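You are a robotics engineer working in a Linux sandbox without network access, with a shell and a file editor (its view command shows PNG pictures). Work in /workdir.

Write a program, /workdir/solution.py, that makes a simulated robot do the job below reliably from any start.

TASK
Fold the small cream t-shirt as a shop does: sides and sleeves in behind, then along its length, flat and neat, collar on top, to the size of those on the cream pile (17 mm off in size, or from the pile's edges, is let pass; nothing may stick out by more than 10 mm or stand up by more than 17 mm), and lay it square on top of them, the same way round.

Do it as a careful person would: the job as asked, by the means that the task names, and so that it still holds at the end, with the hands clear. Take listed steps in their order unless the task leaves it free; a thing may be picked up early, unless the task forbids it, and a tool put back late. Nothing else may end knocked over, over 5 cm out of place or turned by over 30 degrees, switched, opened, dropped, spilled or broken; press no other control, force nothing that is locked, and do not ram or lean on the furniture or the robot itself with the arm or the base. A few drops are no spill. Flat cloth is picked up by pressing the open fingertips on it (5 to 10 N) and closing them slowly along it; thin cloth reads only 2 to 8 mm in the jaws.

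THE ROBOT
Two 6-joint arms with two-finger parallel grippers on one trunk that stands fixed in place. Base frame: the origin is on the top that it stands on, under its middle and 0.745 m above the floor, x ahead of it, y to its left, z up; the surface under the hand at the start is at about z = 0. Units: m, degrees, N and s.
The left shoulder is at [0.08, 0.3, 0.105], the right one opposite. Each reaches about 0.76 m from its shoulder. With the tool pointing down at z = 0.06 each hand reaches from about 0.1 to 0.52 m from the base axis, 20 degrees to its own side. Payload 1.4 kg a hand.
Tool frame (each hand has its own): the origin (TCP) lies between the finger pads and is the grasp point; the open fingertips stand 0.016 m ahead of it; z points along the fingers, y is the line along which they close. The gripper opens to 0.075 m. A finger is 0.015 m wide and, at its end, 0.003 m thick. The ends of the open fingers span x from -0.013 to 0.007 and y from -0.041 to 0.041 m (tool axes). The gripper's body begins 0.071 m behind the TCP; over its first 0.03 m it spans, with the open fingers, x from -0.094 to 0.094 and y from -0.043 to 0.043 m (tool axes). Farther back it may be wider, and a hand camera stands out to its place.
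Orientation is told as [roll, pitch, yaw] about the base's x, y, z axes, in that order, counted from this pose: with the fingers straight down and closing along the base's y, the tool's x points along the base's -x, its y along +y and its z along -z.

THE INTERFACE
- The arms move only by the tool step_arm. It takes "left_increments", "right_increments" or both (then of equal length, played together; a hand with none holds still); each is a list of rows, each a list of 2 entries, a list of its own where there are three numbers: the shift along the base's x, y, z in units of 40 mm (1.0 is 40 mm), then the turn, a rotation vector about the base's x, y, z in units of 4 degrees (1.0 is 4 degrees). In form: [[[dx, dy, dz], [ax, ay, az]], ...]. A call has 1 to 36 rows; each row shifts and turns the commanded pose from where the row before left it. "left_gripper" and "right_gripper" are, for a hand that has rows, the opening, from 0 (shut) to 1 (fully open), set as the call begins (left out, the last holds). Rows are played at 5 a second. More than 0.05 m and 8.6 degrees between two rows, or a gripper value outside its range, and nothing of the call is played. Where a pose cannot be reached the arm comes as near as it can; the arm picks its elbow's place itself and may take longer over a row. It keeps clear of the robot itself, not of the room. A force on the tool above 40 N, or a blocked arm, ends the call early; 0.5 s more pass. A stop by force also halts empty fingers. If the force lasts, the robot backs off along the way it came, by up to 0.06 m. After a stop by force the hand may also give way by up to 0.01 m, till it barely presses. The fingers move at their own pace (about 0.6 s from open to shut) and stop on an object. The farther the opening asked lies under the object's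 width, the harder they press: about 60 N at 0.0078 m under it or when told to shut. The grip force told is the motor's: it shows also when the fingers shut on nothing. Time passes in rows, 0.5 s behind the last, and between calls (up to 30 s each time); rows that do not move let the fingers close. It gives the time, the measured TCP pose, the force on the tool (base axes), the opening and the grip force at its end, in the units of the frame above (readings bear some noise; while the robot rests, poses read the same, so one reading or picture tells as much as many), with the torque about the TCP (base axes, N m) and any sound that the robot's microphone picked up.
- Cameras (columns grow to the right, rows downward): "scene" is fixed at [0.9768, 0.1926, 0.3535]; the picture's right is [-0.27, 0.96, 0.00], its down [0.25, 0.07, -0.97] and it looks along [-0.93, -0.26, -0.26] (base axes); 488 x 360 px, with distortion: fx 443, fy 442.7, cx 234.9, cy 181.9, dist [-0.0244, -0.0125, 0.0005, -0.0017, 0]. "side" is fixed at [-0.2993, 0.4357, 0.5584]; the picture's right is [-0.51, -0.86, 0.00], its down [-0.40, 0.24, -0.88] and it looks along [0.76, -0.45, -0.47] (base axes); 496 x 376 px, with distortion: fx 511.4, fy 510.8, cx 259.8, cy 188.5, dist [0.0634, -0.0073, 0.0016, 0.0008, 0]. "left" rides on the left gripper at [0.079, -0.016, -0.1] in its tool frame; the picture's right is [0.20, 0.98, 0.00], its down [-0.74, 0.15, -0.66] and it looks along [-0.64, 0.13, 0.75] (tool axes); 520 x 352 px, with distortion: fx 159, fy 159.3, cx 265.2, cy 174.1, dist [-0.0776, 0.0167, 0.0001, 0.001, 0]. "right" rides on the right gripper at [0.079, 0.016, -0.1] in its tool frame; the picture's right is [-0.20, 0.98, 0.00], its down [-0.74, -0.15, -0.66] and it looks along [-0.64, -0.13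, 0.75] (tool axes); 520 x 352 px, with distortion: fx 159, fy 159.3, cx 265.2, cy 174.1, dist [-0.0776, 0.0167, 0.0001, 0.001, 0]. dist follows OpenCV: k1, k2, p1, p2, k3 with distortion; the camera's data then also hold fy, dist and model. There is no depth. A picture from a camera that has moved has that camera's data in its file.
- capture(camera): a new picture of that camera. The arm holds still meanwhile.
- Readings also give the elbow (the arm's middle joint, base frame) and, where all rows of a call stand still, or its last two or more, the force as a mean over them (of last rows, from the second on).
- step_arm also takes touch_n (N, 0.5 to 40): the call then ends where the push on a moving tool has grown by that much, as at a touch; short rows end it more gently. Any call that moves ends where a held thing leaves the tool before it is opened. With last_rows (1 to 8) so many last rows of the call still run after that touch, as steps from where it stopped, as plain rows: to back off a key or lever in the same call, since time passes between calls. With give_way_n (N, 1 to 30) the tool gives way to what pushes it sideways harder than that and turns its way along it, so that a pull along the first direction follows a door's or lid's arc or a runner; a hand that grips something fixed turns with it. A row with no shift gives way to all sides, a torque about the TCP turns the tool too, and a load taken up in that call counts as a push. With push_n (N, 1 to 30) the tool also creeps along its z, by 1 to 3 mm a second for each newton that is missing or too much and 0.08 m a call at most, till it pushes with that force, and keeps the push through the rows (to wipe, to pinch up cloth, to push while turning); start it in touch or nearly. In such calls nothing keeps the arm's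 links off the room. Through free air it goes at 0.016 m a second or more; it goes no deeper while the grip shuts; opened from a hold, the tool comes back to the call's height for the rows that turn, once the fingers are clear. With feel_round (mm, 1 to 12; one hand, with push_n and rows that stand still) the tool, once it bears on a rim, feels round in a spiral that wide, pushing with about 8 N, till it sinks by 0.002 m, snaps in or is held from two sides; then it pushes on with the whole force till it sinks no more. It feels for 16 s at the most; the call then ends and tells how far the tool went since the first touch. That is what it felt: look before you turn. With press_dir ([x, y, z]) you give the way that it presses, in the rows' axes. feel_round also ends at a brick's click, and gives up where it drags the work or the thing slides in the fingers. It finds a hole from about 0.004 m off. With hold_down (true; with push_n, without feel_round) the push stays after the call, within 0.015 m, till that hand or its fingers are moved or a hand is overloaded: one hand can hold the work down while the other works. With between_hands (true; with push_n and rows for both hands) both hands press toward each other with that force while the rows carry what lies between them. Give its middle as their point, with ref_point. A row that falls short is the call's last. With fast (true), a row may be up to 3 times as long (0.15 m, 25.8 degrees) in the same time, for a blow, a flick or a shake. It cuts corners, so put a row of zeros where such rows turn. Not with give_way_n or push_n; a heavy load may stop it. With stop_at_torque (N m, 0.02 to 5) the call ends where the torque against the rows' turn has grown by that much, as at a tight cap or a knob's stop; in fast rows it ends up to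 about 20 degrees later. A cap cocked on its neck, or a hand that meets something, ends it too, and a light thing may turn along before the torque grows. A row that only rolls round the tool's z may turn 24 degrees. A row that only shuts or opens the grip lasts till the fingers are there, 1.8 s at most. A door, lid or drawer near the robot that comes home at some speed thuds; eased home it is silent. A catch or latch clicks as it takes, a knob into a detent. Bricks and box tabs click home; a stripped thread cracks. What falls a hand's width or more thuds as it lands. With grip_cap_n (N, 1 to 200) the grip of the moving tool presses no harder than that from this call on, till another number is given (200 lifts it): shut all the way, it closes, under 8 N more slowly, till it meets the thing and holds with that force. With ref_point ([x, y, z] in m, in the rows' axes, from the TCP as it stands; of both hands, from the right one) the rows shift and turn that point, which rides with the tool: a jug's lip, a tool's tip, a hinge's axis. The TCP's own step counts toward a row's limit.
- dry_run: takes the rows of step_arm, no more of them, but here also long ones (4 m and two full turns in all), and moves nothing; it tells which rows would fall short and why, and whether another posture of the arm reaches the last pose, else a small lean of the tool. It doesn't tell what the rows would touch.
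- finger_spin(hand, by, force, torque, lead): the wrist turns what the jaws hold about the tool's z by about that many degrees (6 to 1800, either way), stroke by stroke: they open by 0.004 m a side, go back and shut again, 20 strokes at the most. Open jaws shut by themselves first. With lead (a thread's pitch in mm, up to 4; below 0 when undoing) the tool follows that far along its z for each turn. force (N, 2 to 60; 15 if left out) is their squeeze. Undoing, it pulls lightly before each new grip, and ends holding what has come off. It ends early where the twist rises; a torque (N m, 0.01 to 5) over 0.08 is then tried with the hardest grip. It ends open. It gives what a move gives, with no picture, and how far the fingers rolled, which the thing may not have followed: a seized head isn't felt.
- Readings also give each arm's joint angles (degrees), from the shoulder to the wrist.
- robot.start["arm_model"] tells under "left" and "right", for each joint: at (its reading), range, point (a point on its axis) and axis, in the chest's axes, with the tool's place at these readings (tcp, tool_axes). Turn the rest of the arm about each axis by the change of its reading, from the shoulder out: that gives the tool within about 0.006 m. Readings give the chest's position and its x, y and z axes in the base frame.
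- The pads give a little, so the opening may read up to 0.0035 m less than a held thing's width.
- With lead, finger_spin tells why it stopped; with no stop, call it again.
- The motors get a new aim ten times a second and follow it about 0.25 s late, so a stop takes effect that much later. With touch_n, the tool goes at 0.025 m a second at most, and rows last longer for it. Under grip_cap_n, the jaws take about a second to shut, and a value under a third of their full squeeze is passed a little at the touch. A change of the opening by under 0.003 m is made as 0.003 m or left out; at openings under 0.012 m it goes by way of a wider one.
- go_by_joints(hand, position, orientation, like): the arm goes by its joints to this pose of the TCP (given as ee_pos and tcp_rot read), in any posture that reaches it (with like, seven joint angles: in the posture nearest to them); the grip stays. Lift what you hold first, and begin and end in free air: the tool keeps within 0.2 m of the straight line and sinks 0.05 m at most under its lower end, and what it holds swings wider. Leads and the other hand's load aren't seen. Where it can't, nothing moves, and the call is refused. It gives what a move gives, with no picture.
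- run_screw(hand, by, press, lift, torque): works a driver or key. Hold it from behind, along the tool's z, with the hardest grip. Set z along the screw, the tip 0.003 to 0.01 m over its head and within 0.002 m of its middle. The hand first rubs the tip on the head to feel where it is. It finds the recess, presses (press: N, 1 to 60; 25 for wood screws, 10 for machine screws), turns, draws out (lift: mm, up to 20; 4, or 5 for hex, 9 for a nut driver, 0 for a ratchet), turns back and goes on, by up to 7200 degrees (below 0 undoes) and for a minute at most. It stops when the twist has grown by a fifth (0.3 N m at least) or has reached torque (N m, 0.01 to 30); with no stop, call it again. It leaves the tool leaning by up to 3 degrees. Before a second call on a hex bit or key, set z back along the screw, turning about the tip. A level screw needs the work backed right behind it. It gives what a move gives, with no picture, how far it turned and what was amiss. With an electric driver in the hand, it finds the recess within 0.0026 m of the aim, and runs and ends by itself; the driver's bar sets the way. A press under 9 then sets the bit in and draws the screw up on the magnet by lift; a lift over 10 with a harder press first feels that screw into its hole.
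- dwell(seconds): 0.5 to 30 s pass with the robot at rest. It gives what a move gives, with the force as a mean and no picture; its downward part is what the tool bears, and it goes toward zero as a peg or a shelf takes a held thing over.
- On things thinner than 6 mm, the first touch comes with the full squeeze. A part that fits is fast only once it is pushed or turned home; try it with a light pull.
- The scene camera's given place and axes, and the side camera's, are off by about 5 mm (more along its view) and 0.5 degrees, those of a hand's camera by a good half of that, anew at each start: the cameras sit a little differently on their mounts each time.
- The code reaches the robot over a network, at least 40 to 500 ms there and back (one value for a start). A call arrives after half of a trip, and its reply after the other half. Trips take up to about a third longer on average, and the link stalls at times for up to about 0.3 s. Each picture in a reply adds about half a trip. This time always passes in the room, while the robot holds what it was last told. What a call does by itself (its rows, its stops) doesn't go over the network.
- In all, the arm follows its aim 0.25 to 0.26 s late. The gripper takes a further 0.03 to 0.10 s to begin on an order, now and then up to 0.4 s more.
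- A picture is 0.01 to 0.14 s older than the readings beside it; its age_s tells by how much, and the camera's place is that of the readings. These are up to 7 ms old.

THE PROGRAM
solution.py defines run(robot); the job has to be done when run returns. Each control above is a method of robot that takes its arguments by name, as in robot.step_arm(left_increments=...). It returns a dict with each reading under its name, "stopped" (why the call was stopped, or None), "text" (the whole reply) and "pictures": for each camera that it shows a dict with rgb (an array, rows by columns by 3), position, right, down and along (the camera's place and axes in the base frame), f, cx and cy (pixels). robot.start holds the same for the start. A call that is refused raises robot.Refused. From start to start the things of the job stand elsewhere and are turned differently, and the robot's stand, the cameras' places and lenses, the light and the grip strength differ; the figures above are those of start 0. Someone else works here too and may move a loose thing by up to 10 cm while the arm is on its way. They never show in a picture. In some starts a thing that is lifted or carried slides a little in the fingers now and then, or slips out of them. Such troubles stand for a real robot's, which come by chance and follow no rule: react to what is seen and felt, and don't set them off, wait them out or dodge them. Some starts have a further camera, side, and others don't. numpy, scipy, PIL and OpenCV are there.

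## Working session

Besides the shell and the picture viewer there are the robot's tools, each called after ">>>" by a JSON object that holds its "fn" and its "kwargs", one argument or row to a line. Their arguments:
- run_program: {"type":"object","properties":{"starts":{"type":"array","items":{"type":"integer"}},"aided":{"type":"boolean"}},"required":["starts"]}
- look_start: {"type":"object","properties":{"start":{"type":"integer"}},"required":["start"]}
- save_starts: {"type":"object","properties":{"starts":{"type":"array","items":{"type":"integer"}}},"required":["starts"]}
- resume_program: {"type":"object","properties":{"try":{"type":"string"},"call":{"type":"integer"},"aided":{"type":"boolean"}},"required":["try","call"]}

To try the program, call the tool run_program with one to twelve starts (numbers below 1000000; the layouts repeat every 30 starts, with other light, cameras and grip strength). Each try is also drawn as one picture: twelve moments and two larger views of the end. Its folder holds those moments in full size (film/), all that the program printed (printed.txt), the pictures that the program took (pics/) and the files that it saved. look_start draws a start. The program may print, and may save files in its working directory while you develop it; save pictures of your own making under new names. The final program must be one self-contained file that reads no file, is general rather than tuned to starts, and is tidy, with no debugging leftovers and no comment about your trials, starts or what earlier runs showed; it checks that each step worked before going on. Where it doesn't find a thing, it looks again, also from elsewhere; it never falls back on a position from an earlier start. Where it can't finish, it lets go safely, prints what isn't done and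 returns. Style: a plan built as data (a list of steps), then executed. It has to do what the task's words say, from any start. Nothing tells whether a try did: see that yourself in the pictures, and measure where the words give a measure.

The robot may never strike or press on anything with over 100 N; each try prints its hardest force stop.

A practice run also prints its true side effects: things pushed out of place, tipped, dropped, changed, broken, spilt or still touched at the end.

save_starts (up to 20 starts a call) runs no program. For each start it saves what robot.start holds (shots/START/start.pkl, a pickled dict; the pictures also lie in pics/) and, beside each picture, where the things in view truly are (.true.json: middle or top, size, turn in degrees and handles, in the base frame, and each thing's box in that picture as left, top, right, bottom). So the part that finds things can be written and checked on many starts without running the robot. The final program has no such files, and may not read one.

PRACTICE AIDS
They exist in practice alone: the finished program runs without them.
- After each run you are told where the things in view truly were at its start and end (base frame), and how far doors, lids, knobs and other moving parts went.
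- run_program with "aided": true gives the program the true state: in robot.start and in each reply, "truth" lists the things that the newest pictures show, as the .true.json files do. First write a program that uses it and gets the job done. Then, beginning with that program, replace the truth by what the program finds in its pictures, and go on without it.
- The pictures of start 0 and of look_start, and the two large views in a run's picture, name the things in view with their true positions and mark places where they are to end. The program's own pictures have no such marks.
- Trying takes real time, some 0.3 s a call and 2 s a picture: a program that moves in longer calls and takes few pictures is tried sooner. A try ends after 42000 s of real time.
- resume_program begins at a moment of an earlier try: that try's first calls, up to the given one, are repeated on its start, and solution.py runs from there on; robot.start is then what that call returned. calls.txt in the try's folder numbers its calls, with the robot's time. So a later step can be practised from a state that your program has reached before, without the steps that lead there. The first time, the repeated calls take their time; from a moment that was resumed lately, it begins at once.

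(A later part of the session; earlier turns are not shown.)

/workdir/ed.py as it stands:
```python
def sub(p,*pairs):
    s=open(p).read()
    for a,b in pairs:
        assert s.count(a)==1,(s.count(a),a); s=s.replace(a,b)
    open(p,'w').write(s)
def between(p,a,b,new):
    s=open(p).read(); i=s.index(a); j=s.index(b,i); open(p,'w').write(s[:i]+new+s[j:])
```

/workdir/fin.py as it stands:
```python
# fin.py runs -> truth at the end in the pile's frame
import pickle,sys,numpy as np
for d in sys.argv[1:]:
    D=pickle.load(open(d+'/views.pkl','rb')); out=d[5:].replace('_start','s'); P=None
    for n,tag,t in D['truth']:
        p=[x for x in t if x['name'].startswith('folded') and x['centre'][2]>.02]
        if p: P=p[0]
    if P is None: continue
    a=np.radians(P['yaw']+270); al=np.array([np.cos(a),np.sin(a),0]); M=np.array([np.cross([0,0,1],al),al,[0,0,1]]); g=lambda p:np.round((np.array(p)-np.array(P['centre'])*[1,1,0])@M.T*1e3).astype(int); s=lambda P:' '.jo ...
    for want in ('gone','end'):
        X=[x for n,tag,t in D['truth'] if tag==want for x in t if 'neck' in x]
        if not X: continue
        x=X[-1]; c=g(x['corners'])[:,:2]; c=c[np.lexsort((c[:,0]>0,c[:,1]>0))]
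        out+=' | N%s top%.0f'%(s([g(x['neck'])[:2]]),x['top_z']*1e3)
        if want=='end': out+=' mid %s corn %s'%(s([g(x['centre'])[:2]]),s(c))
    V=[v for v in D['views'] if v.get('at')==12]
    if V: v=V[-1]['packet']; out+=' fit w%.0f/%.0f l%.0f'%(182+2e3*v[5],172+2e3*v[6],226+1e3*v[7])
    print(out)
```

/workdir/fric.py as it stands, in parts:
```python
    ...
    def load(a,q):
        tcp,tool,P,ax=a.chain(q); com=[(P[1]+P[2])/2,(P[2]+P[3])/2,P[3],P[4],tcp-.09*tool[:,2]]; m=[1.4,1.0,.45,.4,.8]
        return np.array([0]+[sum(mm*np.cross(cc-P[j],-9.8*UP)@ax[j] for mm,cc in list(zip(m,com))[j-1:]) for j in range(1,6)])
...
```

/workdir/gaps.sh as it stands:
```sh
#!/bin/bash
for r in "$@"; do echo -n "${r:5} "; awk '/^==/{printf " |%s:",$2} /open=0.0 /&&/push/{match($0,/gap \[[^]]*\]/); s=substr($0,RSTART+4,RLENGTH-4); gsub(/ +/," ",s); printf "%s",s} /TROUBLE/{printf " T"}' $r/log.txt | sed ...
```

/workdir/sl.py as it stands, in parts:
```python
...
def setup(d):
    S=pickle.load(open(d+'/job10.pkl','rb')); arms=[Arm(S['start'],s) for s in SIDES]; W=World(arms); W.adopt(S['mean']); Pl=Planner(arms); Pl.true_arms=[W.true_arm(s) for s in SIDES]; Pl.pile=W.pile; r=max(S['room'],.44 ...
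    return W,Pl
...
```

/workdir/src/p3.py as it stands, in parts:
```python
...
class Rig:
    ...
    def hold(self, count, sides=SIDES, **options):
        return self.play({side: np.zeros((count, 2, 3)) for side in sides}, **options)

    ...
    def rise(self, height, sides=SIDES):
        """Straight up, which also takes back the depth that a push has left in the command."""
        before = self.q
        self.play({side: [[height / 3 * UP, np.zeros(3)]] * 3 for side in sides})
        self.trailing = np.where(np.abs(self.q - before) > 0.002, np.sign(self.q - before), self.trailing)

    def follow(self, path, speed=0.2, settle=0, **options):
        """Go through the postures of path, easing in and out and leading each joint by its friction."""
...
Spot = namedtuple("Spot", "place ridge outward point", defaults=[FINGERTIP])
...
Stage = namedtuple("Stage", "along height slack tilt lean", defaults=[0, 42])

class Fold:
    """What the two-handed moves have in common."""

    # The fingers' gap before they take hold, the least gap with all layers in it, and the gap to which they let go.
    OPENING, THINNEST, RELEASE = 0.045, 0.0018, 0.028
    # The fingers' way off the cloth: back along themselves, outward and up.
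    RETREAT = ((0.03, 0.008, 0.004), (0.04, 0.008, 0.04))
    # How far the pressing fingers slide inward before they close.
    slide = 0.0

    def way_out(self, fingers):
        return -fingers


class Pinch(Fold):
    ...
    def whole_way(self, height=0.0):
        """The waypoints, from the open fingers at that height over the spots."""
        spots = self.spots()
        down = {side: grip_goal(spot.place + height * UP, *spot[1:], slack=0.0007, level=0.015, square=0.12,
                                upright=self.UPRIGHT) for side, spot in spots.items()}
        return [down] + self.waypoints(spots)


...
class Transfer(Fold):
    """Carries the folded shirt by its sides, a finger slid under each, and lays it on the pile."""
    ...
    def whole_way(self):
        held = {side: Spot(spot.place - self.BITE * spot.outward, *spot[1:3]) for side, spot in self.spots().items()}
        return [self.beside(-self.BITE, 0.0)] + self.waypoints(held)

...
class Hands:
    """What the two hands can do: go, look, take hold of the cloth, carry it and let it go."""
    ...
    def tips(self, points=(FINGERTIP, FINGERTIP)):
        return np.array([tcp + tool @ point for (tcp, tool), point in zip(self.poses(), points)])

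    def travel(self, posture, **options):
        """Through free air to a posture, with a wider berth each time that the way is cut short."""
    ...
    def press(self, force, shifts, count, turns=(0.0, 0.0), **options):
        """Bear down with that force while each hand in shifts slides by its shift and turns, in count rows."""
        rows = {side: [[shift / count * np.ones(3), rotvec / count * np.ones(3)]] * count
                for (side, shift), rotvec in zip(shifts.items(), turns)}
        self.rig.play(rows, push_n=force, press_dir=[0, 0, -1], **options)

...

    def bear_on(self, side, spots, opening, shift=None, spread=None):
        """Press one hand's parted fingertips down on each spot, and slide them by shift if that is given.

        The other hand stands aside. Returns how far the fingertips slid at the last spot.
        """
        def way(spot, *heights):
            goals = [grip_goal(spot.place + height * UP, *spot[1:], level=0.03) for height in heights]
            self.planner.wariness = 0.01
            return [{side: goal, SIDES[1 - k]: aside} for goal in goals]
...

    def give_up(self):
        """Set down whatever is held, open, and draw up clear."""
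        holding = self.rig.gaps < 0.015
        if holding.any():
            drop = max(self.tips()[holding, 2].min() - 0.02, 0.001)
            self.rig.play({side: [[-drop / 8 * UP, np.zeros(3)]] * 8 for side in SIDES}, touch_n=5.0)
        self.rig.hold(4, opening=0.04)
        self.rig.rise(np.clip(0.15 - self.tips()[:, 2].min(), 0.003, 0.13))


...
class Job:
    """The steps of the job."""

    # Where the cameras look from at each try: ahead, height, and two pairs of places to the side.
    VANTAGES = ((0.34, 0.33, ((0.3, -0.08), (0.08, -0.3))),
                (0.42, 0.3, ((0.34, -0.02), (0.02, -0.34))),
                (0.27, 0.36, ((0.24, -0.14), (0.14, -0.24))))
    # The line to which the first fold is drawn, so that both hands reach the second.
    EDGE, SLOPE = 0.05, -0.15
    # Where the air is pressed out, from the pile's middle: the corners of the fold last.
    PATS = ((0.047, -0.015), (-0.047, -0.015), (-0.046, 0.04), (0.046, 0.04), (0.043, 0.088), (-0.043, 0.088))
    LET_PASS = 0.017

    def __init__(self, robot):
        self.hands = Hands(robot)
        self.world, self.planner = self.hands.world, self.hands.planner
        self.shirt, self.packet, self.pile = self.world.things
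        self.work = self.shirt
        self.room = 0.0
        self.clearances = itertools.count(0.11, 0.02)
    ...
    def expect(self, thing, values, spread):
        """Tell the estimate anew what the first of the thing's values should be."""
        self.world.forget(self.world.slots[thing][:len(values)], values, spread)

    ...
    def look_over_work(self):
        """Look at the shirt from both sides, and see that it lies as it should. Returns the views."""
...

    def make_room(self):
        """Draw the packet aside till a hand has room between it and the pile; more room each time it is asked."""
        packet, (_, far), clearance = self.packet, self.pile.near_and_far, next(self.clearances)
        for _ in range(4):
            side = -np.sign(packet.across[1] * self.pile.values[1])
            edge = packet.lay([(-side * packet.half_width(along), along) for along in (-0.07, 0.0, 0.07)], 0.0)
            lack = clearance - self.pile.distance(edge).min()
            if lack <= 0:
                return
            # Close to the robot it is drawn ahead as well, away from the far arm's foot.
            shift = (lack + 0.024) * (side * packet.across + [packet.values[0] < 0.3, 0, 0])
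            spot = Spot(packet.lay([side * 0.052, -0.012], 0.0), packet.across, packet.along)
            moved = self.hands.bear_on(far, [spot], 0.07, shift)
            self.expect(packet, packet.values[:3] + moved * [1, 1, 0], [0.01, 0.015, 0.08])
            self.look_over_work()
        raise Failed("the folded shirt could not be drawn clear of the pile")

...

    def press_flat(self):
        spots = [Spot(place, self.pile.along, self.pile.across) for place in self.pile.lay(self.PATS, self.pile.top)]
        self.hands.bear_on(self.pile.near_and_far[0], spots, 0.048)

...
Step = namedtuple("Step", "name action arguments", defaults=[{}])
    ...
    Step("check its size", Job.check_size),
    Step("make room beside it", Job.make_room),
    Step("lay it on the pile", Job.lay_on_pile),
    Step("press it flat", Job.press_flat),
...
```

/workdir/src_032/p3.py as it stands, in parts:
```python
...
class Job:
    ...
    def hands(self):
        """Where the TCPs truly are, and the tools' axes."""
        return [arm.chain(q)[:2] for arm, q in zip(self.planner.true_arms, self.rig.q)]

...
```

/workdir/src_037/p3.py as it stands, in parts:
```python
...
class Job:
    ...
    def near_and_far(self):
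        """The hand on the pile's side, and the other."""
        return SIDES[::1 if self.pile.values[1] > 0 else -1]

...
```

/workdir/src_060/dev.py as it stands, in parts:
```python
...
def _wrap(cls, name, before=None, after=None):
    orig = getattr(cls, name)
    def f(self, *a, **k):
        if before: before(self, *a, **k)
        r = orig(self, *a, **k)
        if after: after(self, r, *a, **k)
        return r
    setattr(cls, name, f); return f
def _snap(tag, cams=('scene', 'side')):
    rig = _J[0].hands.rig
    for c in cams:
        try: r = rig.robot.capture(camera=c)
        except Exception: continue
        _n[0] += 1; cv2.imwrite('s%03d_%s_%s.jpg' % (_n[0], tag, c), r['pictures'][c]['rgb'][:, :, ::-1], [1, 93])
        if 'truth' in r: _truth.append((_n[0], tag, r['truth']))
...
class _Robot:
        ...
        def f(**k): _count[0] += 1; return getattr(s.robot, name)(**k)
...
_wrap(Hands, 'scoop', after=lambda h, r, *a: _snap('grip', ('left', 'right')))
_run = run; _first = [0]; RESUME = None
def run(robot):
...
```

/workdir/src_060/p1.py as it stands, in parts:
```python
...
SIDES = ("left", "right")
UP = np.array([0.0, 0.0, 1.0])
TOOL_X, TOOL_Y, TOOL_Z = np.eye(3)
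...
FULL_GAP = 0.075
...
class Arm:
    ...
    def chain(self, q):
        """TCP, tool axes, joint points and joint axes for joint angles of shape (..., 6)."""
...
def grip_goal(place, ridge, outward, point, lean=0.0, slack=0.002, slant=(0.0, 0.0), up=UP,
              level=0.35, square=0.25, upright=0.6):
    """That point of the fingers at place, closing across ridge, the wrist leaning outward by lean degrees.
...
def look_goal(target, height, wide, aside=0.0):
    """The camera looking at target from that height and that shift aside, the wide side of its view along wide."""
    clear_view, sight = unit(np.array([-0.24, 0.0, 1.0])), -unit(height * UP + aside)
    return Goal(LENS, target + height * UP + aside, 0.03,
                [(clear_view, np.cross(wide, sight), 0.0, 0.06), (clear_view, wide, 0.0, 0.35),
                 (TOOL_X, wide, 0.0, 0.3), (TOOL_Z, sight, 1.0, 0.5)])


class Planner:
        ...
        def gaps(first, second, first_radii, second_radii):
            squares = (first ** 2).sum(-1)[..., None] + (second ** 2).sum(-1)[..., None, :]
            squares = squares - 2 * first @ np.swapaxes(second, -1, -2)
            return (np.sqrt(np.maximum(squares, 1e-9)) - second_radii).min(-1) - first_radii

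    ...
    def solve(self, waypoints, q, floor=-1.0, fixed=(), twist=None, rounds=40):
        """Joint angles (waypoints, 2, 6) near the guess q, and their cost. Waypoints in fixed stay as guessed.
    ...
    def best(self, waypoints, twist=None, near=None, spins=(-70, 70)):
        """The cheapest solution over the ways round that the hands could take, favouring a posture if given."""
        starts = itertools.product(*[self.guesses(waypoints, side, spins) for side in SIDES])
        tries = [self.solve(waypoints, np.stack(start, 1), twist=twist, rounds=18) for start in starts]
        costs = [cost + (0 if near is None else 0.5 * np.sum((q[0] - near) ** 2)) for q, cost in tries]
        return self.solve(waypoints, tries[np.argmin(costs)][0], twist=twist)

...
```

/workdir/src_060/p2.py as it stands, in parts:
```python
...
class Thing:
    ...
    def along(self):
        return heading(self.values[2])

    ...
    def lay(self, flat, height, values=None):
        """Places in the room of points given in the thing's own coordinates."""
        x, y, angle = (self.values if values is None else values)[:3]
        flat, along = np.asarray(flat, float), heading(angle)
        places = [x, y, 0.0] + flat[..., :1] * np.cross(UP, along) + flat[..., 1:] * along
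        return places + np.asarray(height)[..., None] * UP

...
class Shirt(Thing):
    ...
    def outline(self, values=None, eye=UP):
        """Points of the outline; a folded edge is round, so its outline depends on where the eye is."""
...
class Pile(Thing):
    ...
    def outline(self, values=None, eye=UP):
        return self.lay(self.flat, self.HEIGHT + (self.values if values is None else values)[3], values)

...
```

```bash
cd /workdir && export OMP_NUM_THREADS=1 OPENBLAS_NUM_THREADS=1; nproc; ls shots | tr '\n' ' '; ls shots/3 shots/3/pics; cat > sl2.py <<'EOF'
from sl import *
import json,glob
from multiprocessing import Pool
def one(n):
    W,Pl=setup('runs/061_start161'); Pl.true_arms=Pl.arms; T=[x for f in glob.glob('shots/%d/pics/*.true.json'%n) for x in (lambda j:j if isinstance(j,list) else j['things'])(json.load(open(f))) if x['name'].startswith('folded') and x['centre'][2]>.02][0]
    if T['centre'][1]<0: return ''
    W.pile.values=np.r_[T['centre'][:2],np.radians(T['yaw']+270),0]; Pl.bounds[1]=max(.475,abs(W.pile.outline()[:,1]).max()+.05); out='%d %s'%(n,W.pile.values[:3]*[1e3,1e3,57.3])
    for x in (.225,.3):
        W.packet.values=np.r_[x,-.015,np.radians(176),np.zeros(8)]; f=Transfer(W.packet,W.pile)
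        z=lambda i,al:np.array([-57*a.chain(q[i,k])[1][:,2]@al for k,a in enumerate(Pl.true_arms)])
        q,c=Pl.best(f.whole_way(),f.TWIST,spins=[0])
        if x>.25: f.slants['right']=(0,-z(-2,W.pile.along)[1]/57); q,c=Pl.best(f.whole_way(),f.TWIST,spins=[0])
        out+=' | c%.0f %s %s tw%.0f'%(c,z(0,W.packet.along),z(-2,W.pile.along),(z(-2,W.pile.along)-z(0,W.packet.along)).sum())
    return out
if __name__=='__main__': print('\n'.join(filter(None,Pool(4).map(one,range(30)))))
EOF
python sl2.py
```

```text
1
0 1 10 11 12 13 14 15 16 17 18 19 2 20 21 22 23 24 25 26 27 28 29 3 4 5 6 7 8 9 shots/3:
pics
start.pkl

shots/3/pics:
000_left.json
000_left.png
000_left.true.json
000_right.json
000_right.png
000_right.true.json
000_scene.json
000_scene.png
000_scene.true.json
000_side.json
000_side.png
000_side.true.json
1 [364. 249. 164.] | c51 [-1. -7.] [4. 7.] tw18 | c35 [1. 8.] [ 5. 16.] tw11
3 [288. 330. 196.] | c70 [-1. -7.] [2. 8.] tw17 | c57 [1. 8.] [ 4. 17.] tw11
4 [349. 264. 187.] | c42 [-1. -7.] [0. 7.] tw15 | c28 [1. 8.] [ 2. 17.] tw9
5 [275. 284. 158.] | c148 [-1. -8.] [2. 7.] tw17 | c138 [1. 7.] [ 3. 15.] tw9
6 [252. 230. 189.] | c41 [-3. -7.] [-1.  7.] tw17 | c28 [2. 8.] [ 1. 16.] tw8
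7 [358. 298. 171.] | c58 [-1. -7.] [1. 7.] tw16 | c45 [1. 8.] [ 2. 16.] tw9
8 [303. 349. 176.] | c80 [-1. -7.] [0. 7.] tw15 | c67 [1. 8.] [ 2. 16.] tw9
9 [305. 273. 187.] | c45 [-1. -7.] [-0.  7.] tw15 | c33 [1. 8.] [ 2. 16.] tw9
10 [382. 346. 187.] | c77 [-1. -7.] [2. 9.] tw19 | c61 [1. 8.] [ 4. 18.] tw12
11 [401. 331. 200.] | c87 [-1. -8.] [ 3. 17.] tw28 | c60 [ 1. 10.] [ 5. 26.] tw19
13 [277. 301. 183.] | c61 [-1. -7.] [0. 7.] tw15 | c49 [1. 8.] [ 2. 16.] tw9
14 [277. 236. 177.] | c38 [-1. -7.] [-1.  7.] tw14 | c27 [1. 8.] [ 1. 16.] tw8
16 [279. 221. 176.] | c44 [-2. -7.] [-1.  7.] tw15 | c44 [-2.  8.] [ 1. 16.] tw11
17 [302. 280. 212.] | c57 [-1. -7.] [ 2. 11.] tw22 | c42 [2. 9.] [ 5. 20.] tw14
18 [275. 348. 180.] | c84 [-1. -7.] [1. 7.] tw15 | c72 [1. 8.] [ 3. 16.] tw10
19 [267. 276. 167.] | c56 [-1. -7.] [0. 7.] tw15 | c45 [1. 8.] [ 2. 16.] tw8
21 [279. 316. 194.] | c68 [-1. -7.] [1. 7.] tw17 | c55 [1. 8.] [ 4. 17.] tw11
22 [400. 285. 161.] | c70 [-1. -7.] [6. 7.] tw21 | c52 [1. 8.] [ 7. 16.] tw14
23 [270. 332. 188.] | c76 [-1. -7.] [1. 7.] tw16 | c63 [1. 8.] [ 3. 16.] tw10
24 [292. 332. 180.] | c78 [-1. -7.] [1. 7.] tw16 | c66 [1. 8.] [ 3. 16.] tw10
25 [293. 264. 193.] | c43 [-1. -7.] [0. 7.] tw15 | c31 [1. 8.] [ 2. 17.] tw9
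26 [292. 306. 185.] | c61 [-1. -7.] [0. 7.] tw15 | c49 [1. 8.] [ 3. 16.] tw10
27 [277. 262. 195.] | c43 [-1. -7.] [0. 7.] tw15 | c32 [1. 8.] [ 2. 17.] tw9
28 [355. 350. 213.] | c119 [-1. -8.] [ 4. 26.] tw38 | c75 [ 2. 12.] [ 6. 34.] tw26
```

```bash
cd /workdir && cat > /tmp/e.py <<'EOF'
from ed import *
p='src/p3.py'
between(p,"    def bear_on(self","    def give_up(self",
'''    def bear_on(self, side, spots, opening, strokes=()):
        """Press one hand's parted fingertips down on each spot, and make the strokes there.

        The other hand stands aside. Returns how far the fingertips slid at the last spot.
        """
        def way(spot, *heights):
            goals = [grip_goal(spot.place + height * UP, *spot[1:], level=0.03) for height in heights]
            self.planner.wariness = 0.01
            return [{side: goal, SIDES[1 - k]: aside} for goal in goals]

        def go(waypoints):
            path = self.planner.solve(waypoints, np.array([self.rig.q] * len(waypoints)))[0]
            return self.rig.follow(path, speed=0.12)

        k, slid = SIDES.index(side), np.zeros(3)
        aside = look_goal(np.array([0.35, -0.2 * self.rig.arms[k].sign, 0.0]), 0.33, TOOL_X)
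        self.travel(self.planner.best(way(spots[0], 0.09), near=self.rig.q)[0][0], opening=opening)
        for spot in spots:
            if go(way(spot, 0.06, 0.018)):
                self.press(self.PRESSES[0], {side: 0.0}, 5)
                before = self.tips()[k]
                for force, shift, gap in strokes:
                    self.press(force, {side: shift}, int(np.linalg.norm(shift) / 0.006) + 2, opening=gap)
                self.rig.rise(0.02, [side])
                slid = (self.tips()[k] - before) * [1, 1, 0]
            go(way(spot._replace(place=spot.place + slid), 0.06))
            if self.rig.gaps[k] > opening + 0.005:
                self.rig.hold(1, [side], opening=opening)
        return slid

''')
sub(p,('''

class Fold:
''','''# A slide of the pressing fingertips: how hard they press, how they shift, and the gap that they go to.
Stroke = namedtuple("Stroke", "force shift gap", defaults=[None])


class Fold:
'''),
('''            spot = Spot(packet.lay([side * 0.052, -0.012], 0.0), packet.across, packet.along)
            moved = self.hands.bear_on(far, [spot], 0.07, shift)
            self.expect(packet, packet.values[:3] + moved * [1, 1, 0], [0.01, 0.015, 0.08])
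            self.look_over_work()
''','''            self.draw(Spot(packet.lay([side * 0.052, -0.012], 0.0), packet.across, packet.along), shift)
'''),
("        packet, (_, far), clearance = self.packet, self.pile.near_and_far, next(self.clearances)\n","        packet, clearance = self.packet, next(self.clearances)\n"),
('''    def make_room(self):
''','''    def draw(self, spot, shift):
        """Slide the packet over the table under the far hand's fingertips, and look where it has got to."""
        moved = self.hands.bear_on(self.pile.near_and_far[1], [spot], 0.07, [Stroke(Hands.GLIDE, shift)])
        self.expect(self.packet, self.packet.values[:3] + moved, [0.01, 0.015, 0.08])
        self.look_over_work()

    def draw_ahead(self):
        """Where the pile is a long reach the far hand has to slant ahead, which it cannot do close to its foot."""
        packet, pile = self.packet, self.pile
        wrist, foot = pile.lay([-0.21 * pile.outer_side, 0.0], 0.0), self.world.arms[pile.near_and_far[1]].points[0]
        lack = np.interp(np.linalg.norm((wrist - foot)[:2]), (0.53, 0.63), (0.2, 0.33)) - packet.values[0]
        if lack > 0.025:
            self.draw(Spot(packet.lay([0, 0], 0.0), packet.along, packet.across), -(lack + 0.02) * packet.along)

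    def make_room(self):
'''),
('''    Step("make room beside it", Job.make_room),
''','''    Step("make room beside it", Job.make_room),
'''),
('''        packet, clearance = self.packet, next(self.clearances)
''','''        packet, clearance = self.packet, next(self.clearances)
        self.draw_ahead()
'''),
('''    PATS = ((0.047, -0.015), (-0.047, -0.015), (-0.046, 0.04), (0.046, 0.04), (0.043, 0.088), (-0.043, 0.088))
''','''    PATS = ((-0.046, -0.012), (0.046, -0.012), (0.046, 0.024), (-0.046, 0.024), (-0.046, 0.058), (0.046, 0.058),
            (0.043, 0.09), (-0.043, 0.09))
    # Where the ridge that carrying leaves is spread out.
    SPREADS = ((0.045, 0.0), (-0.045, 0.0))
'''),
('''    def press_flat(self):
''','''    def smooth_out(self):
        """The fingertips part as they press, so that the pile is not drawn along. The thin collar end gives the most."""
        pile = self.pile
        spots = [Spot(place, pile.across, pile.along) for place in pile.lay(self.SPREADS, pile.top)]
        strokes = [Stroke(Hands.PRESSES[0], 0.003 * pile.along, gap) for gap in (0.055, 0.065, FULL_GAP)]
        self.hands.bear_on(pile.near_and_far[0], spots, 0.045, strokes)

    def press_flat(self):
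        self.smooth_out()
'''))
sub('src/dev.py',("_run = run; _first","""_wrap(Rig, 'follow', after=lambda g, ok, path, **k: _step_now[0] == 11 and len(path) == 1 and _snap('pat', ('scene',)))
_run = run; _first"""))
EOF
PYTHONPATH=/workdir python /tmp/e.py; sed -n '/^Stage = /,/^class Fold/p' src/p3.py; cat > src/vary.py <<'EOF'
_B={'Transfer.COLLAR_FIRST':Transfer.COLLAR_FIRST[:3]+(Stage(-0.002,0.048,0.003,-12),Stage(0.005,0.03,0.002,-4,48),Stage(0.002,0.023,0.0015,0,55))}
VARY = {195:_B,200:_B,209:_B}
EOF
./build.sh
```

```text
Stage = namedtuple("Stage", "along height slack tilt lean", defaults=[0, 42])
# A slide of the pressing fingertips: how hard they press, how they shift, and the gap that they go to.
Stroke = namedtuple("Stroke", "force shift gap", defaults=[None])


class Fold:
```

>>> {"fn": "run_program", "kwargs": {
  "starts": [180,182,192,195,200,209,191,208,190,197,181,199],
  "aided": true
}}

```text
start 180: the program ran to its end; ended at 318 s after 249 calls; force stops 0; side effects: none; picture: runs/065_start180/film.png
truly, at the start (base frame, m): small cream t-shirt middle [0.342, 0.164, 0.002], its own corners (two of the hem, then the upper outer ends) [[0.579, 0.005, 0.002], [0.567, 0.338, 0.002], [0.22, 0.412, 0.003], [0.236, -0.092, 0.003]], the middle of its top edge [0.139, 0.157, 0.002], 100% lying open; folded cream t-shirt middle [0.495, -0.275, 0.031], turned 85.0 degrees; folded cream t-shirt middle [0.497, -0.262, 0.01], turned 82.0 degrees; paper offcut middle [0.42, 0.58, 0.015], its own corners [[0.477, 0.545, 0.015], [0.482, 0.605, 0.015], [0.363, 0.615, 0.015], [0.358, 0.555, 0.015]], 100% lying open; blank watercolour sheet middle [0.405, 0.73, 0.015], its own corners [[0.495, 0.675, 0.015], [0.489, 0.794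, 0.015], [0.315, 0.785, 0.015], [0.321, 0.666, 0.015]], 100% lying open
truly, at the end (base frame, m): small cream t-shirt middle [0.507, -0.293, 0.057], its own corners (two of the hem, then the upper outer ends) [[0.452, -0.308, 0.05], [0.465, -0.209, 0.054], [0.468, -0.325, 0.064], [0.464, -0.248, 0.051]], the middle of its top edge [0.406, -0.282, 0.043], 24% lying open; folded cream t-shirt middle [0.494, -0.272, 0.031], turned 84.0 degrees; folded cream t-shirt middle [0.496, -0.258, 0.01], turned 82.0 degrees
Not done as asked: the shirt lies 21 mm off the pile's edges.

start 182: the program ran to its end; ended at 328 s after 247 calls; force stops 0; side effects: none; picture: runs/065_start182/film.png
truly, at the start (base frame, m): small cream t-shirt middle [0.301, 0.078, 0.002], its own corners (two of the hem, then the upper outer ends) [[0.54, -0.078, 0.002], [0.524, 0.255, 0.002], [0.174, 0.324, 0.003], [0.198, -0.18, 0.003]], the middle of its top edge [0.098, 0.068, 0.002], 100% lying open; folded cream t-shirt middle [0.336, -0.307, 0.031], turned 69.0 degrees; folded cream t-shirt middle [0.342, -0.303, 0.01], turned 67.0 degrees; paper offcut middle [0.37, 0.53, 0.015], its own corners [[0.427, 0.495, 0.015], [0.432, 0.555, 0.015], [0.313, 0.565, 0.015], [0.308, 0.505, 0.015]], 100% lying open; blank watercolour sheet middle [0.355, 0.68, 0.015], its own corners [[0.445, 0.625, 0.015], [0.439, 0.744, 0.015], [0.265, 0.735, 0.015], [0.271, 0.616, 0.015]], 100% lying open
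truly, at the end (base frame, m): small cream t-shirt middle [0.362, -0.316, 0.058], its own corners (two of the hem, then the upper outer ends) [[0.316, -0.305, 0.048], [0.333, -0.267, 0.052], [0.287, -0.343, 0.054], [0.339, -0.239, 0.051]], the middle of its top edge [0.25, -0.286, 0.043], 25% lying open; folded cream t-shirt middle [0.337, -0.304, 0.031], turned 70.0 degrees; folded cream t-shirt middle [0.342, -0.3, 0.01], turned 67.0 degrees
The shirt lies folded on the pile.

start 192: the program ran to its end; ended at 359 s after 240 calls; force stops 0; side effects: none; picture: runs/065_start192/film.png
truly, at the start (base frame, m): small cream t-shirt middle [0.319, 0.065, 0.002], its own corners (two of the hem, then the upper outer ends) [[0.552, -0.1, 0.002], [0.549, 0.233, 0.002], [0.202, 0.316, 0.003], [0.206, -0.188, 0.003]], the middle of its top edge [0.116, 0.064, 0.002], 100% lying open; folded cream t-shirt middle [0.375, -0.373, 0.031], turned 98.0 degrees; folded cream t-shirt middle [0.373, -0.37, 0.01], turned 96.0 degrees; paper offcut middle [0.37, 0.53, 0.015], its own corners [[0.427, 0.495, 0.015], [0.432, 0.555, 0.015], [0.313, 0.565, 0.015], [0.308, 0.505, 0.015]], 100% lying open; blank watercolour sheet middle [0.355, 0.68, 0.015], its own corners [[0.445, 0.625, 0.015], [0.439, 0.744, 0.015], [0.265, 0.735, 0.015], [0.271, 0.616, 0.015]], 100% lying open
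truly, at the end (base frame, m): small cream t-shirt middle [0.393, -0.375, 0.055], its own corners (two of the hem, then the upper outer ends) [[0.336, -0.429, 0.05], [0.36, -0.342, 0.053], [0.337, -0.428, 0.057], [0.33, -0.34, 0.049]], the middle of its top edge [0.282, -0.393, 0.043], 26% lying open; folded cream t-shirt middle [0.374, -0.371, 0.031], turned 98.0 degrees; folded cream t-shirt middle [0.372, -0.368, 0.01], turned 96.0 degrees
The shirt lies folded on the pile.

start 195: the program ran to its end; ended at 327 s after 242 calls; force stops 0; side effects: none; picture: runs/065_start195/film.png
truly, at the start (base frame, m): small cream t-shirt middle [0.297, 0.062, 0.002], its own corners (two of the hem, then the upper outer ends) [[0.529, -0.103, 0.002], [0.528, 0.23, 0.002], [0.181, 0.314, 0.003], [0.184, -0.191, 0.003]], the middle of its top edge [0.094, 0.061, 0.002], 100% lying open; folded cream t-shirt middle [0.403, -0.365, 0.031], turned 84.0 degrees; folded cream t-shirt middle [0.406, -0.351, 0.01], turned 81.0 degrees; paper offcut middle [0.37, 0.53, 0.015], its own corners [[0.427, 0.495, 0.015], [0.432, 0.555, 0.015], [0.313, 0.565, 0.015], [0.308, 0.505, 0.015]], 100% lying open; blank watercolour sheet middle [0.355, 0.68, 0.015], its own corners [[0.445, 0.625, 0.015], [0.439, 0.744, 0.015], [0.265, 0.735, 0.015], [0.271, 0.616, 0.015]], 100% lying open
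truly, at the end (base frame, m): small cream t-shirt middle [0.425, -0.37, 0.056], its own corners (two of the hem, then the upper outer ends) [[0.367, -0.393, 0.043], [0.372, -0.343, 0.046], [0.362, -0.402, 0.049], [0.371, -0.303, 0.043]], the middle of its top edge [0.307, -0.36, 0.043], 25% lying open; folded cream t-shirt middle [0.404, -0.362, 0.031], turned 85.0 degrees; folded cream t-shirt middle [0.406, -0.348, 0.01], turned 82.0 degrees
The shirt lies folded on the pile.

start 200: the program ran to its end; ended at 376 s after 259 calls; force stops 0; side effects: none; picture: runs/065_start200/film.png
truly, at the start (base frame, m): small cream t-shirt middle [0.318, 0.12, 0.002], its own corners (two of the hem, then the upper outer ends) [[0.559, -0.033, 0.002], [0.539, 0.299, 0.002], [0.189, 0.365, 0.003], [0.218, -0.139, 0.003]], the middle of its top edge [0.115, 0.108, 0.002], 100% lying open; folded cream t-shirt middle [0.466, -0.206, 0.031], turned 74.0 degrees; folded cream t-shirt middle [0.471, -0.198, 0.01], turned 71.0 degrees; paper offcut middle [0.42, 0.58, 0.015], its own corners [[0.477, 0.545, 0.015], [0.482, 0.605, 0.015], [0.363, 0.615, 0.015], [0.358, 0.555, 0.015]], 100% lying open; blank watercolour sheet middle [0.405, 0.73, 0.015], its own corners [[0.495, 0.675, 0.015], [0.489, 0.794, 0.015], [0.315, 0.785, 0.015], [0.321, 0.666, 0.015]], 100% lying open
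truly, at the end (base frame, m): small cream t-shirt middle [0.486, -0.211, 0.058], its own corners (two of the hem, then the upper outer ends) [[0.432, -0.217, 0.047], [0.441, -0.162, 0.045], [0.42, -0.244, 0.056], [0.434, -0.146, 0.043]], the middle of its top edge [0.379, -0.178, 0.043], 25% lying open; folded cream t-shirt middle [0.467, -0.206, 0.031], turned 74.0 degrees; folded cream t-shirt middle [0.471, -0.198, 0.01], turned 71.0 degrees
Not done as asked: the shirt lies 18 mm off the pile's edges.

start 209: the program ran to its end; ended at 365 s after 265 calls; force stops 0; side effects: none; picture: runs/065_start209/film.png
truly, at the start (base frame, m): small cream t-shirt middle [0.317, 0.123, 0.002], its own corners (two of the hem, then the upper outer ends) [[0.563, -0.021, 0.002], [0.532, 0.31, 0.002], [0.18, 0.364, 0.003], [0.226, -0.138, 0.003]], the middle of its top edge [0.115, 0.105, 0.002], 100% lying open; folded cream t-shirt middle [0.471, -0.245, 0.031], turned 66.0 degrees; folded cream t-shirt middle [0.477, -0.243, 0.01], turned 63.0 degrees; paper offcut middle [0.42, 0.58, 0.015], its own corners [[0.477, 0.545, 0.015], [0.482, 0.605, 0.015], [0.363, 0.615, 0.015], [0.358, 0.555, 0.015]], 100% lying open; blank watercolour sheet middle [0.405, 0.73, 0.015], its own corners [[0.495, 0.675, 0.015], [0.489, 0.794, 0.015], [0.315, 0.785, 0.015], [0.321, 0.666, 0.015]], 100% lying open
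truly, at the end (base frame, m): small cream t-shirt middle [0.492, -0.26, 0.056], its own corners (two of the hem, then the upper outer ends) [[0.433, -0.259, 0.045], [0.437, -0.225, 0.046], [0.422, -0.294, 0.056], [0.447, -0.186, 0.047]], the middle of its top edge [0.386, -0.208, 0.043], 26% lying open; folded cream t-shirt middle [0.472, -0.243, 0.031], turned 66.0 degrees; folded cream t-shirt middle [0.478, -0.242, 0.01], turned 63.0 degrees
The shirt lies folded on the pile.

start 191: the program ran to its end; ended at 453 s after 264 calls; force stops 0; side effects: none; picture: runs/065_start191/film.png
truly, at the start (base frame, m): small cream t-shirt middle [0.363, -0.091, 0.002], its own corners (two of the hem, then the upper outer ends) [[0.126, 0.068, 0.002], [0.137, -0.264, 0.002], [0.486, -0.339, 0.003], [0.47, 0.165, 0.003]], the middle of its top edge [0.566, -0.084, 0.002], 100% lying open; folded cream t-shirt middle [0.401, 0.331, 0.031], turned -70.0 degrees; folded cream t-shirt middle [0.403, 0.325, 0.01], turned -73.0 degrees; paper offcut middle [0.23, -0.53, 0.015], its own corners [[0.173, -0.495, 0.015], [0.168, -0.555, 0.015], [0.287, -0.565, 0.015], [0.292, -0.505, 0.015]], 100% lying open; desk fan middle [0.652, -0.545, 0.215], turned -20.0 degrees; desk fan speed dial middle [0.628, -0.611, 0.062], turned to 0.0 degrees (shut 0.0, open 120.0); desk fan vanes middle [0.637, -0.585, 0.28], turned to 0.0 degrees (shut 0.0, open 180.0); blank watercolour sheet middle [0.245, -0.68, 0.015], its own corners [[0.155, -0.625, 0.015], [0.161, -0.744, 0.015], [0.335, -0.735, 0.015], [0.329, -0.616, 0.015]], 100% lying open
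truly, at the end (base frame, m): small cream t-shirt middle [0.386, 0.322, 0.054], its own corners (two of the hem, then the upper outer ends) [[0.434, 0.329, 0.054], [0.459, 0.299, 0.044], [0.424, 0.396, 0.052], [0.472, 0.291, 0.043]], the middle of its top edge [0.504, 0.358, 0.043], 28% lying open; folded cream t-shirt middle [0.401, 0.33, 0.031], turned -70.0 degrees; folded cream t-shirt middle [0.403, 0.325, 0.01], turned -73.0 degrees
truly, parts that move: desk fan speed dial turns from 0 (shut) to 120 (open) degrees: 0 at the start, 0 to 0 on the way, 0 at the end; desk fan vanes turns from 0 (shut) to 180 (open) degrees: 0 at the start, 0 to 0 on the way, 0 at the end
The shirt lies folded on the pile.

start 208: the program ran to its end; ended at 370 s after 253 calls; force stops 0; side effects: none; picture: runs/065_start208/film.png
truly, at the start (base frame, m): small cream t-shirt middle [0.381, -0.081, 0.002], its own corners (two of the hem, then the upper outer ends) [[0.12, 0.033, 0.002], [0.19, -0.292, 0.002], [0.546, -0.303, 0.003], [0.44, 0.19, 0.003]], the middle of its top edge [0.579, -0.038, 0.002], 100% lying open; folded cream t-shirt middle [0.355, 0.35, 0.031], turned -57.0 degrees; folded cream t-shirt middle [0.357, 0.339, 0.01], turned -59.0 degrees; paper offcut middle [0.23, -0.53, 0.015], its own corners [[0.173, -0.495, 0.015], [0.168, -0.555, 0.015], [0.287, -0.565, 0.015], [0.292, -0.505, 0.015]], 100% lying open; desk fan middle [0.652, -0.545, 0.215], turned -20.0 degrees; desk fan speed dial middle [0.628, -0.611, 0.062], turned to 0.0 degrees (shut 0.0, open 120.0); desk fan vanes middle [0.637, -0.585, 0.28], turned to 0.0 degrees (shut 0.0, open 180.0); blank watercolour sheet middle [0.245, -0.68, 0.015], its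 own corners [[0.155, -0.625, 0.015], [0.161, -0.744, 0.015], [0.335, -0.735, 0.015], [0.329, -0.616, 0.015]], 100% lying open
truly, at the end (base frame, m): small cream t-shirt middle [0.335, 0.334, 0.053], its own corners (two of the hem, then the upper outer ends) [[0.38, 0.378, 0.048], [0.398, 0.328, 0.049], [0.359, 0.404, 0.056], [0.406, 0.34, 0.043]], the middle of its top edge [0.444, 0.387, 0.043], 29% lying open; folded cream t-shirt middle [0.355, 0.348, 0.031], turned -56.0 degrees; folded cream t-shirt middle [0.357, 0.337, 0.01], turned -58.0 degrees
truly, parts that move: desk fan speed dial turns from 0 (shut) to 120 (open) degrees: 0 at the start, 0 to 0 on the way, 0 at the end; desk fan vanes turns from 0 (shut) to 180 (open) degrees: 0 at the start, 0 to 0 on the way, 0 at the end
The shirt lies folded on the pile.

start 190: the program ran to its end; ended at 319 s after 240 calls; force stops 0; side effects: none; picture: runs/065_start190/film.png
truly, at the start (base frame, m): small cream t-shirt middle [0.397, -0.111, 0.002], its own corners (two of the hem, then the upper outer ends) [[0.168, 0.058, 0.002], [0.164, -0.275, 0.002], [0.509, -0.365, 0.003], [0.515, 0.14, 0.003]], the middle of its top edge [0.6, -0.114, 0.002], 100% lying open; folded cream t-shirt middle [0.382, 0.346, 0.031], turned -83.0 degrees; folded cream t-shirt middle [0.384, 0.342, 0.01], turned -86.0 degrees; paper offcut middle [0.23, -0.53, 0.015], its own corners [[0.173, -0.495, 0.015], [0.168, -0.555, 0.015], [0.287, -0.565, 0.015], [0.292, -0.505, 0.015]], 100% lying open; desk fan middle [0.652, -0.545, 0.215], turned -20.0 degrees; desk fan speed dial middle [0.628, -0.611, 0.062], turned to 0.0 degrees (shut 0.0, open 120.0); desk fan vanes middle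 [0.637, -0.585, 0.28], turned to 0.0 degrees (shut 0.0, open 180.0); blank watercolour sheet middle [0.245, -0.68, 0.015], its own corners [[0.155, -0.625, 0.015], [0.161, -0.744, 0.015], [0.335, -0.735, 0.015], [0.329, -0.616, 0.015]], 100% lying open
truly, at the end (base frame, m): small cream t-shirt middle [0.376, 0.342, 0.054], its own corners (two of the hem, then the upper outer ends) [[0.425, 0.355, 0.058], [0.418, 0.332, 0.057], [0.432, 0.406, 0.06], [0.447, 0.296, 0.055]], the middle of its top edge [0.494, 0.35, 0.043], 27% lying open; folded cream t-shirt middle [0.382, 0.347, 0.031], turned -83.0 degrees; folded cream t-shirt middle [0.384, 0.342, 0.01], turned -86.0 degrees
truly, parts that move: desk fan speed dial turns from 0 (shut) to 120 (open) degrees: 0 at the start, 0 to 0 on the way, 0 at the end; desk fan vanes turns from 0 (shut) to 180 (open) degrees: 0 at the start, 0 to 0 on the way, 0 at the end
The shirt lies folded on the pile.

start 197: the program ran to its end; ended at 375 s after 252 calls; force stops 0; side effects: none; picture: runs/065_start197/film.png
truly, at the start (base frame, m): small cream t-shirt middle [0.363, -0.163, 0.002], its own corners (two of the hem, then the upper outer ends) [[0.124, -0.007, 0.002], [0.139, -0.34, 0.002], [0.489, -0.41, 0.003], [0.466, 0.095, 0.003]], the middle of its top edge [0.566, -0.154, 0.002], 100% lying open; folded cream t-shirt middle [0.302, 0.28, 0.031], turned -58.0 degrees; folded cream t-shirt middle [0.304, 0.269, 0.01], turned -61.0 degrees; paper offcut middle [0.28, -0.58, 0.015], its own corners [[0.223, -0.545, 0.015], [0.218, -0.605, 0.015], [0.337, -0.615, 0.015], [0.342, -0.555, 0.015]], 100% lying open; desk fan middle [0.702, -0.595, 0.215], turned -20.0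 degrees
truly, at the end (base frame, m): small cream t-shirt middle [0.286, 0.264, 0.054], its own corners (two of the hem, then the upper outer ends) [[0.332, 0.292, 0.048], [0.333, 0.271, 0.051], [0.316, 0.336, 0.052], [0.352, 0.257, 0.043]], the middle of its top edge [0.393, 0.332, 0.043], 28% lying open; folded cream t-shirt middle [0.302, 0.28, 0.031], turned -58.0 degrees; folded cream t-shirt middle [0.304, 0.269, 0.01], turned -61.0 degrees
Not done as asked: the shirt came out 178 by 250 mm, not the size of the others.

start 181: the program ran to its end; ended at 373 s after 265 calls; force stops 0; side effects: none; picture: runs/065_start181/film.png
truly, at the start (base frame, m): small cream t-shirt middle [0.431, -0.182, 0.002], its own corners (two of the hem, then the upper outer ends) [[0.222, 0.012, 0.002], [0.181, -0.318, 0.002], [0.513, -0.446, 0.003], [0.576, 0.054, 0.003]], the middle of its top edge [0.632, -0.207, 0.002], 100% lying open; folded cream t-shirt middle [0.364, 0.249, 0.031], turned -106.0 degrees; folded cream t-shirt middle [0.36, 0.242, 0.01], turned -109.0 degrees; paper offcut middle [0.28, -0.63, 0.015], its own corners [[0.223, -0.595, 0.015], [0.218, -0.655, 0.015], [0.337, -0.665, 0.015], [0.342, -0.605, 0.015]], 100% lying open
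truly, at the end (base frame, m): small cream t-shirt middle [0.349, 0.249, 0.054], its own corners (two of the hem, then the upper outer ends) [[0.421, 0.251, 0.046], [0.4, 0.204, 0.048], [0.423, 0.288, 0.054], [0.384, 0.177, 0.053]], the middle of its top edge [0.467, 0.206, 0.043], 27% lying open; folded cream t-shirt middle [0.364, 0.249, 0.031], turned -106.0 degrees; folded cream t-shirt middle [0.359, 0.242, 0.01], turned -109.0 degrees
truly, parts that move: desk fan vanes turns from 0 (shut) to 180 (open) degrees: 0 at the start, 0 to 0 on the way, 0 at the end
The shirt lies folded on the pile.

start 199: the program ran to its end; ended at 330 s after 254 calls; force stops 0; side effects: none; picture: runs/065_start199/film.png
truly, at the start (base frame, m): small cream t-shirt middle [0.364, -0.127, 0.002], its own corners (two of the hem, then the upper outer ends) [[0.104, -0.01, 0.002], [0.17, -0.336, 0.002], [0.526, -0.351, 0.003], [0.426, 0.143, 0.003]], the middle of its top edge [0.563, -0.086, 0.002], 100% lying open; folded cream t-shirt middle [0.267, 0.276, 0.031], turned -103.0 degrees; folded cream t-shirt middle [0.263, 0.266, 0.01], turned -105.0 degrees; paper offcut middle [0.28, -0.58, 0.015], its own corners [[0.223, -0.545, 0.015], [0.218, -0.605, 0.015], [0.337, -0.615, 0.015], [0.342, -0.555, 0.015]], 100% lying open; desk fan middle [0.702, -0.595, 0.215], turned -20.0 degrees
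truly, at the end (base frame, m): small cream t-shirt middle [0.251, 0.281, 0.055], its own corners (two of the hem, then the upper outer ends) [[0.295, 0.275, 0.057], [0.286, 0.258, 0.056], [0.319, 0.318, 0.053], [0.32, 0.235, 0.043]], the middle of its top edge [0.36, 0.245, 0.043], 27% lying open; folded cream t-shirt middle [0.267, 0.276, 0.031], turned -103.0 degrees; folded cream t-shirt middle [0.263, 0.266, 0.01], turned -105.0 degrees
The shirt lies folded on the pile.
```

```bash
cd /workdir && export OMP_NUM_THREADS=1 OPENBLAS_NUM_THREADS=1 && R="180 182 192 195 200 209 191 208 190 197 181 199"; python fin.py $(for r in $R; do echo runs/065_start$r; done); python top.py v/t.jpg 4 330 $(for r in $R; do echo 065s$r; done); ./gaps.sh runs/065_* | grep -E '\]\[|T'; cat > pats.py <<'EOF'
import pickle,sys,numpy as np
for d in sys.argv[1:]:
    D=pickle.load(open(d+'/views.pkl','rb')); V=[v for v in D['views'] if v.get('at')==8][-1]['packet']
    print(d[5:].replace('_start','s'),'table w%.0f/%.0f l%.0f'%(182+2e3*V[5],172+2e3*V[6],226+1e3*V[7]),*['%.0f'%(x['top_z']*1e3) for n,tag,t in D['truth'] if tag=='pat' for x in t if 'neck' in x])
EOF
python pats.py $(for r in $R; do echo runs/065_start$r; done)
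```

```text
065s180 | N-18,-92 top105 | N-19,-86 top84 mid -20,15 corn -115,-72 69,-78 -105,93 76,71 fit w199/189 l209
065s182 | N-5,-91 top104 | N-13,-88 top83 mid -3,28 corn -94,-79 91,-75 -84,99 77,97 fit w195/174 l211
065s192 | N-3,-88 top107 | N-9,-94 top77 mid -7,18 corn -100,-78 83,-92 -87,115 82,108 fit w188/175 l217
065s195 | N0,-95 top112 | N-6,-97 top82 mid -6,22 corn -87,-92 81,-90 -86,112 70,99 fit w191/166 l216
065s200 | N10,-96 top106 | N3,-92 top83 mid 0,20 corn -96,-77 99,-79 -80,98 85,86 fit w200/173 l203
065s209 | N7,-95 top103 | N-3,-93 top80 mid -7,25 corn -102,-74 86,-87 -76,118 78,100 fit w207/168 l220
065s191 | N10,-95 top92 | N9,-106 top72 mid 2,17 corn -81,-96 98,-99 -87,111 60,126 fit w193/160 l238
065s208 | N18,-91 top104 | N17,-96 top73 mid 0,24 corn -93,-87 108,-80 -86,115 76,132 fit w198/166 l231
065s190 | N14,-100 top95 | N11,-112 top73 mid 4,7 corn -88,-102 100,-103 -77,107 80,112 fit w191/164 l230
065s197 | N3,-101 top97 | N4,-105 top75 mid 5,22 corn -83,-93 98,-92 -76,120 84,122 fit w191/166 l241
065s181 | N16,-109 top98 | N13,-111 top73 mid 4,14 corn -86,-97 87,-105 -84,108 76,117 fit w192/167 l239
065s199 | N13,-99 top101 | N9,-98 top78 mid -1,17 corn -108,-78 97,-87 -81,107 83,107 fit w198/165 l219
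065_start199  |1:[3.4 3.6] |3:[3. 3.1] |5:[4.6 6.5] |7:[3.8 3. ][3.8 5. ] 
065s180 table w191/182 l238 100 90 89 87 90 91 91 85 85 84
065s182 table w185/168 l237 102 90 89 89 89 86 85 82 84 83
065s192 table w191/174 l237 104 85 86 85 83 83 83 77 77 77
065s195 table w186/166 l240 110 92 92 92 92 87 85 81 82 82
065s200 table w195/161 l233 106 88 87 87 89 87 85 83 82 83
065s209 table w185/162 l237 101 91 90 90 90 88 85 83 83 80
065s191 table w186/154 l238 91 77 77 77 77 76 76 73 72 72
065s208 table w195/167 l232 102 81 81 81 81 78 72 73 73 73
065s190 table w187/155 l232 93 76 74 74 74 74 74 74 74 73
065s197 table w178/161 l246 95 80 80 80 80 80 75 75 75 75
065s181 table w186/159 l238 97 77 77 75 75 72 73 73 73 73
065s199 table w198/156 l225 100 90 88 88 89 84 79 79 79 78
```

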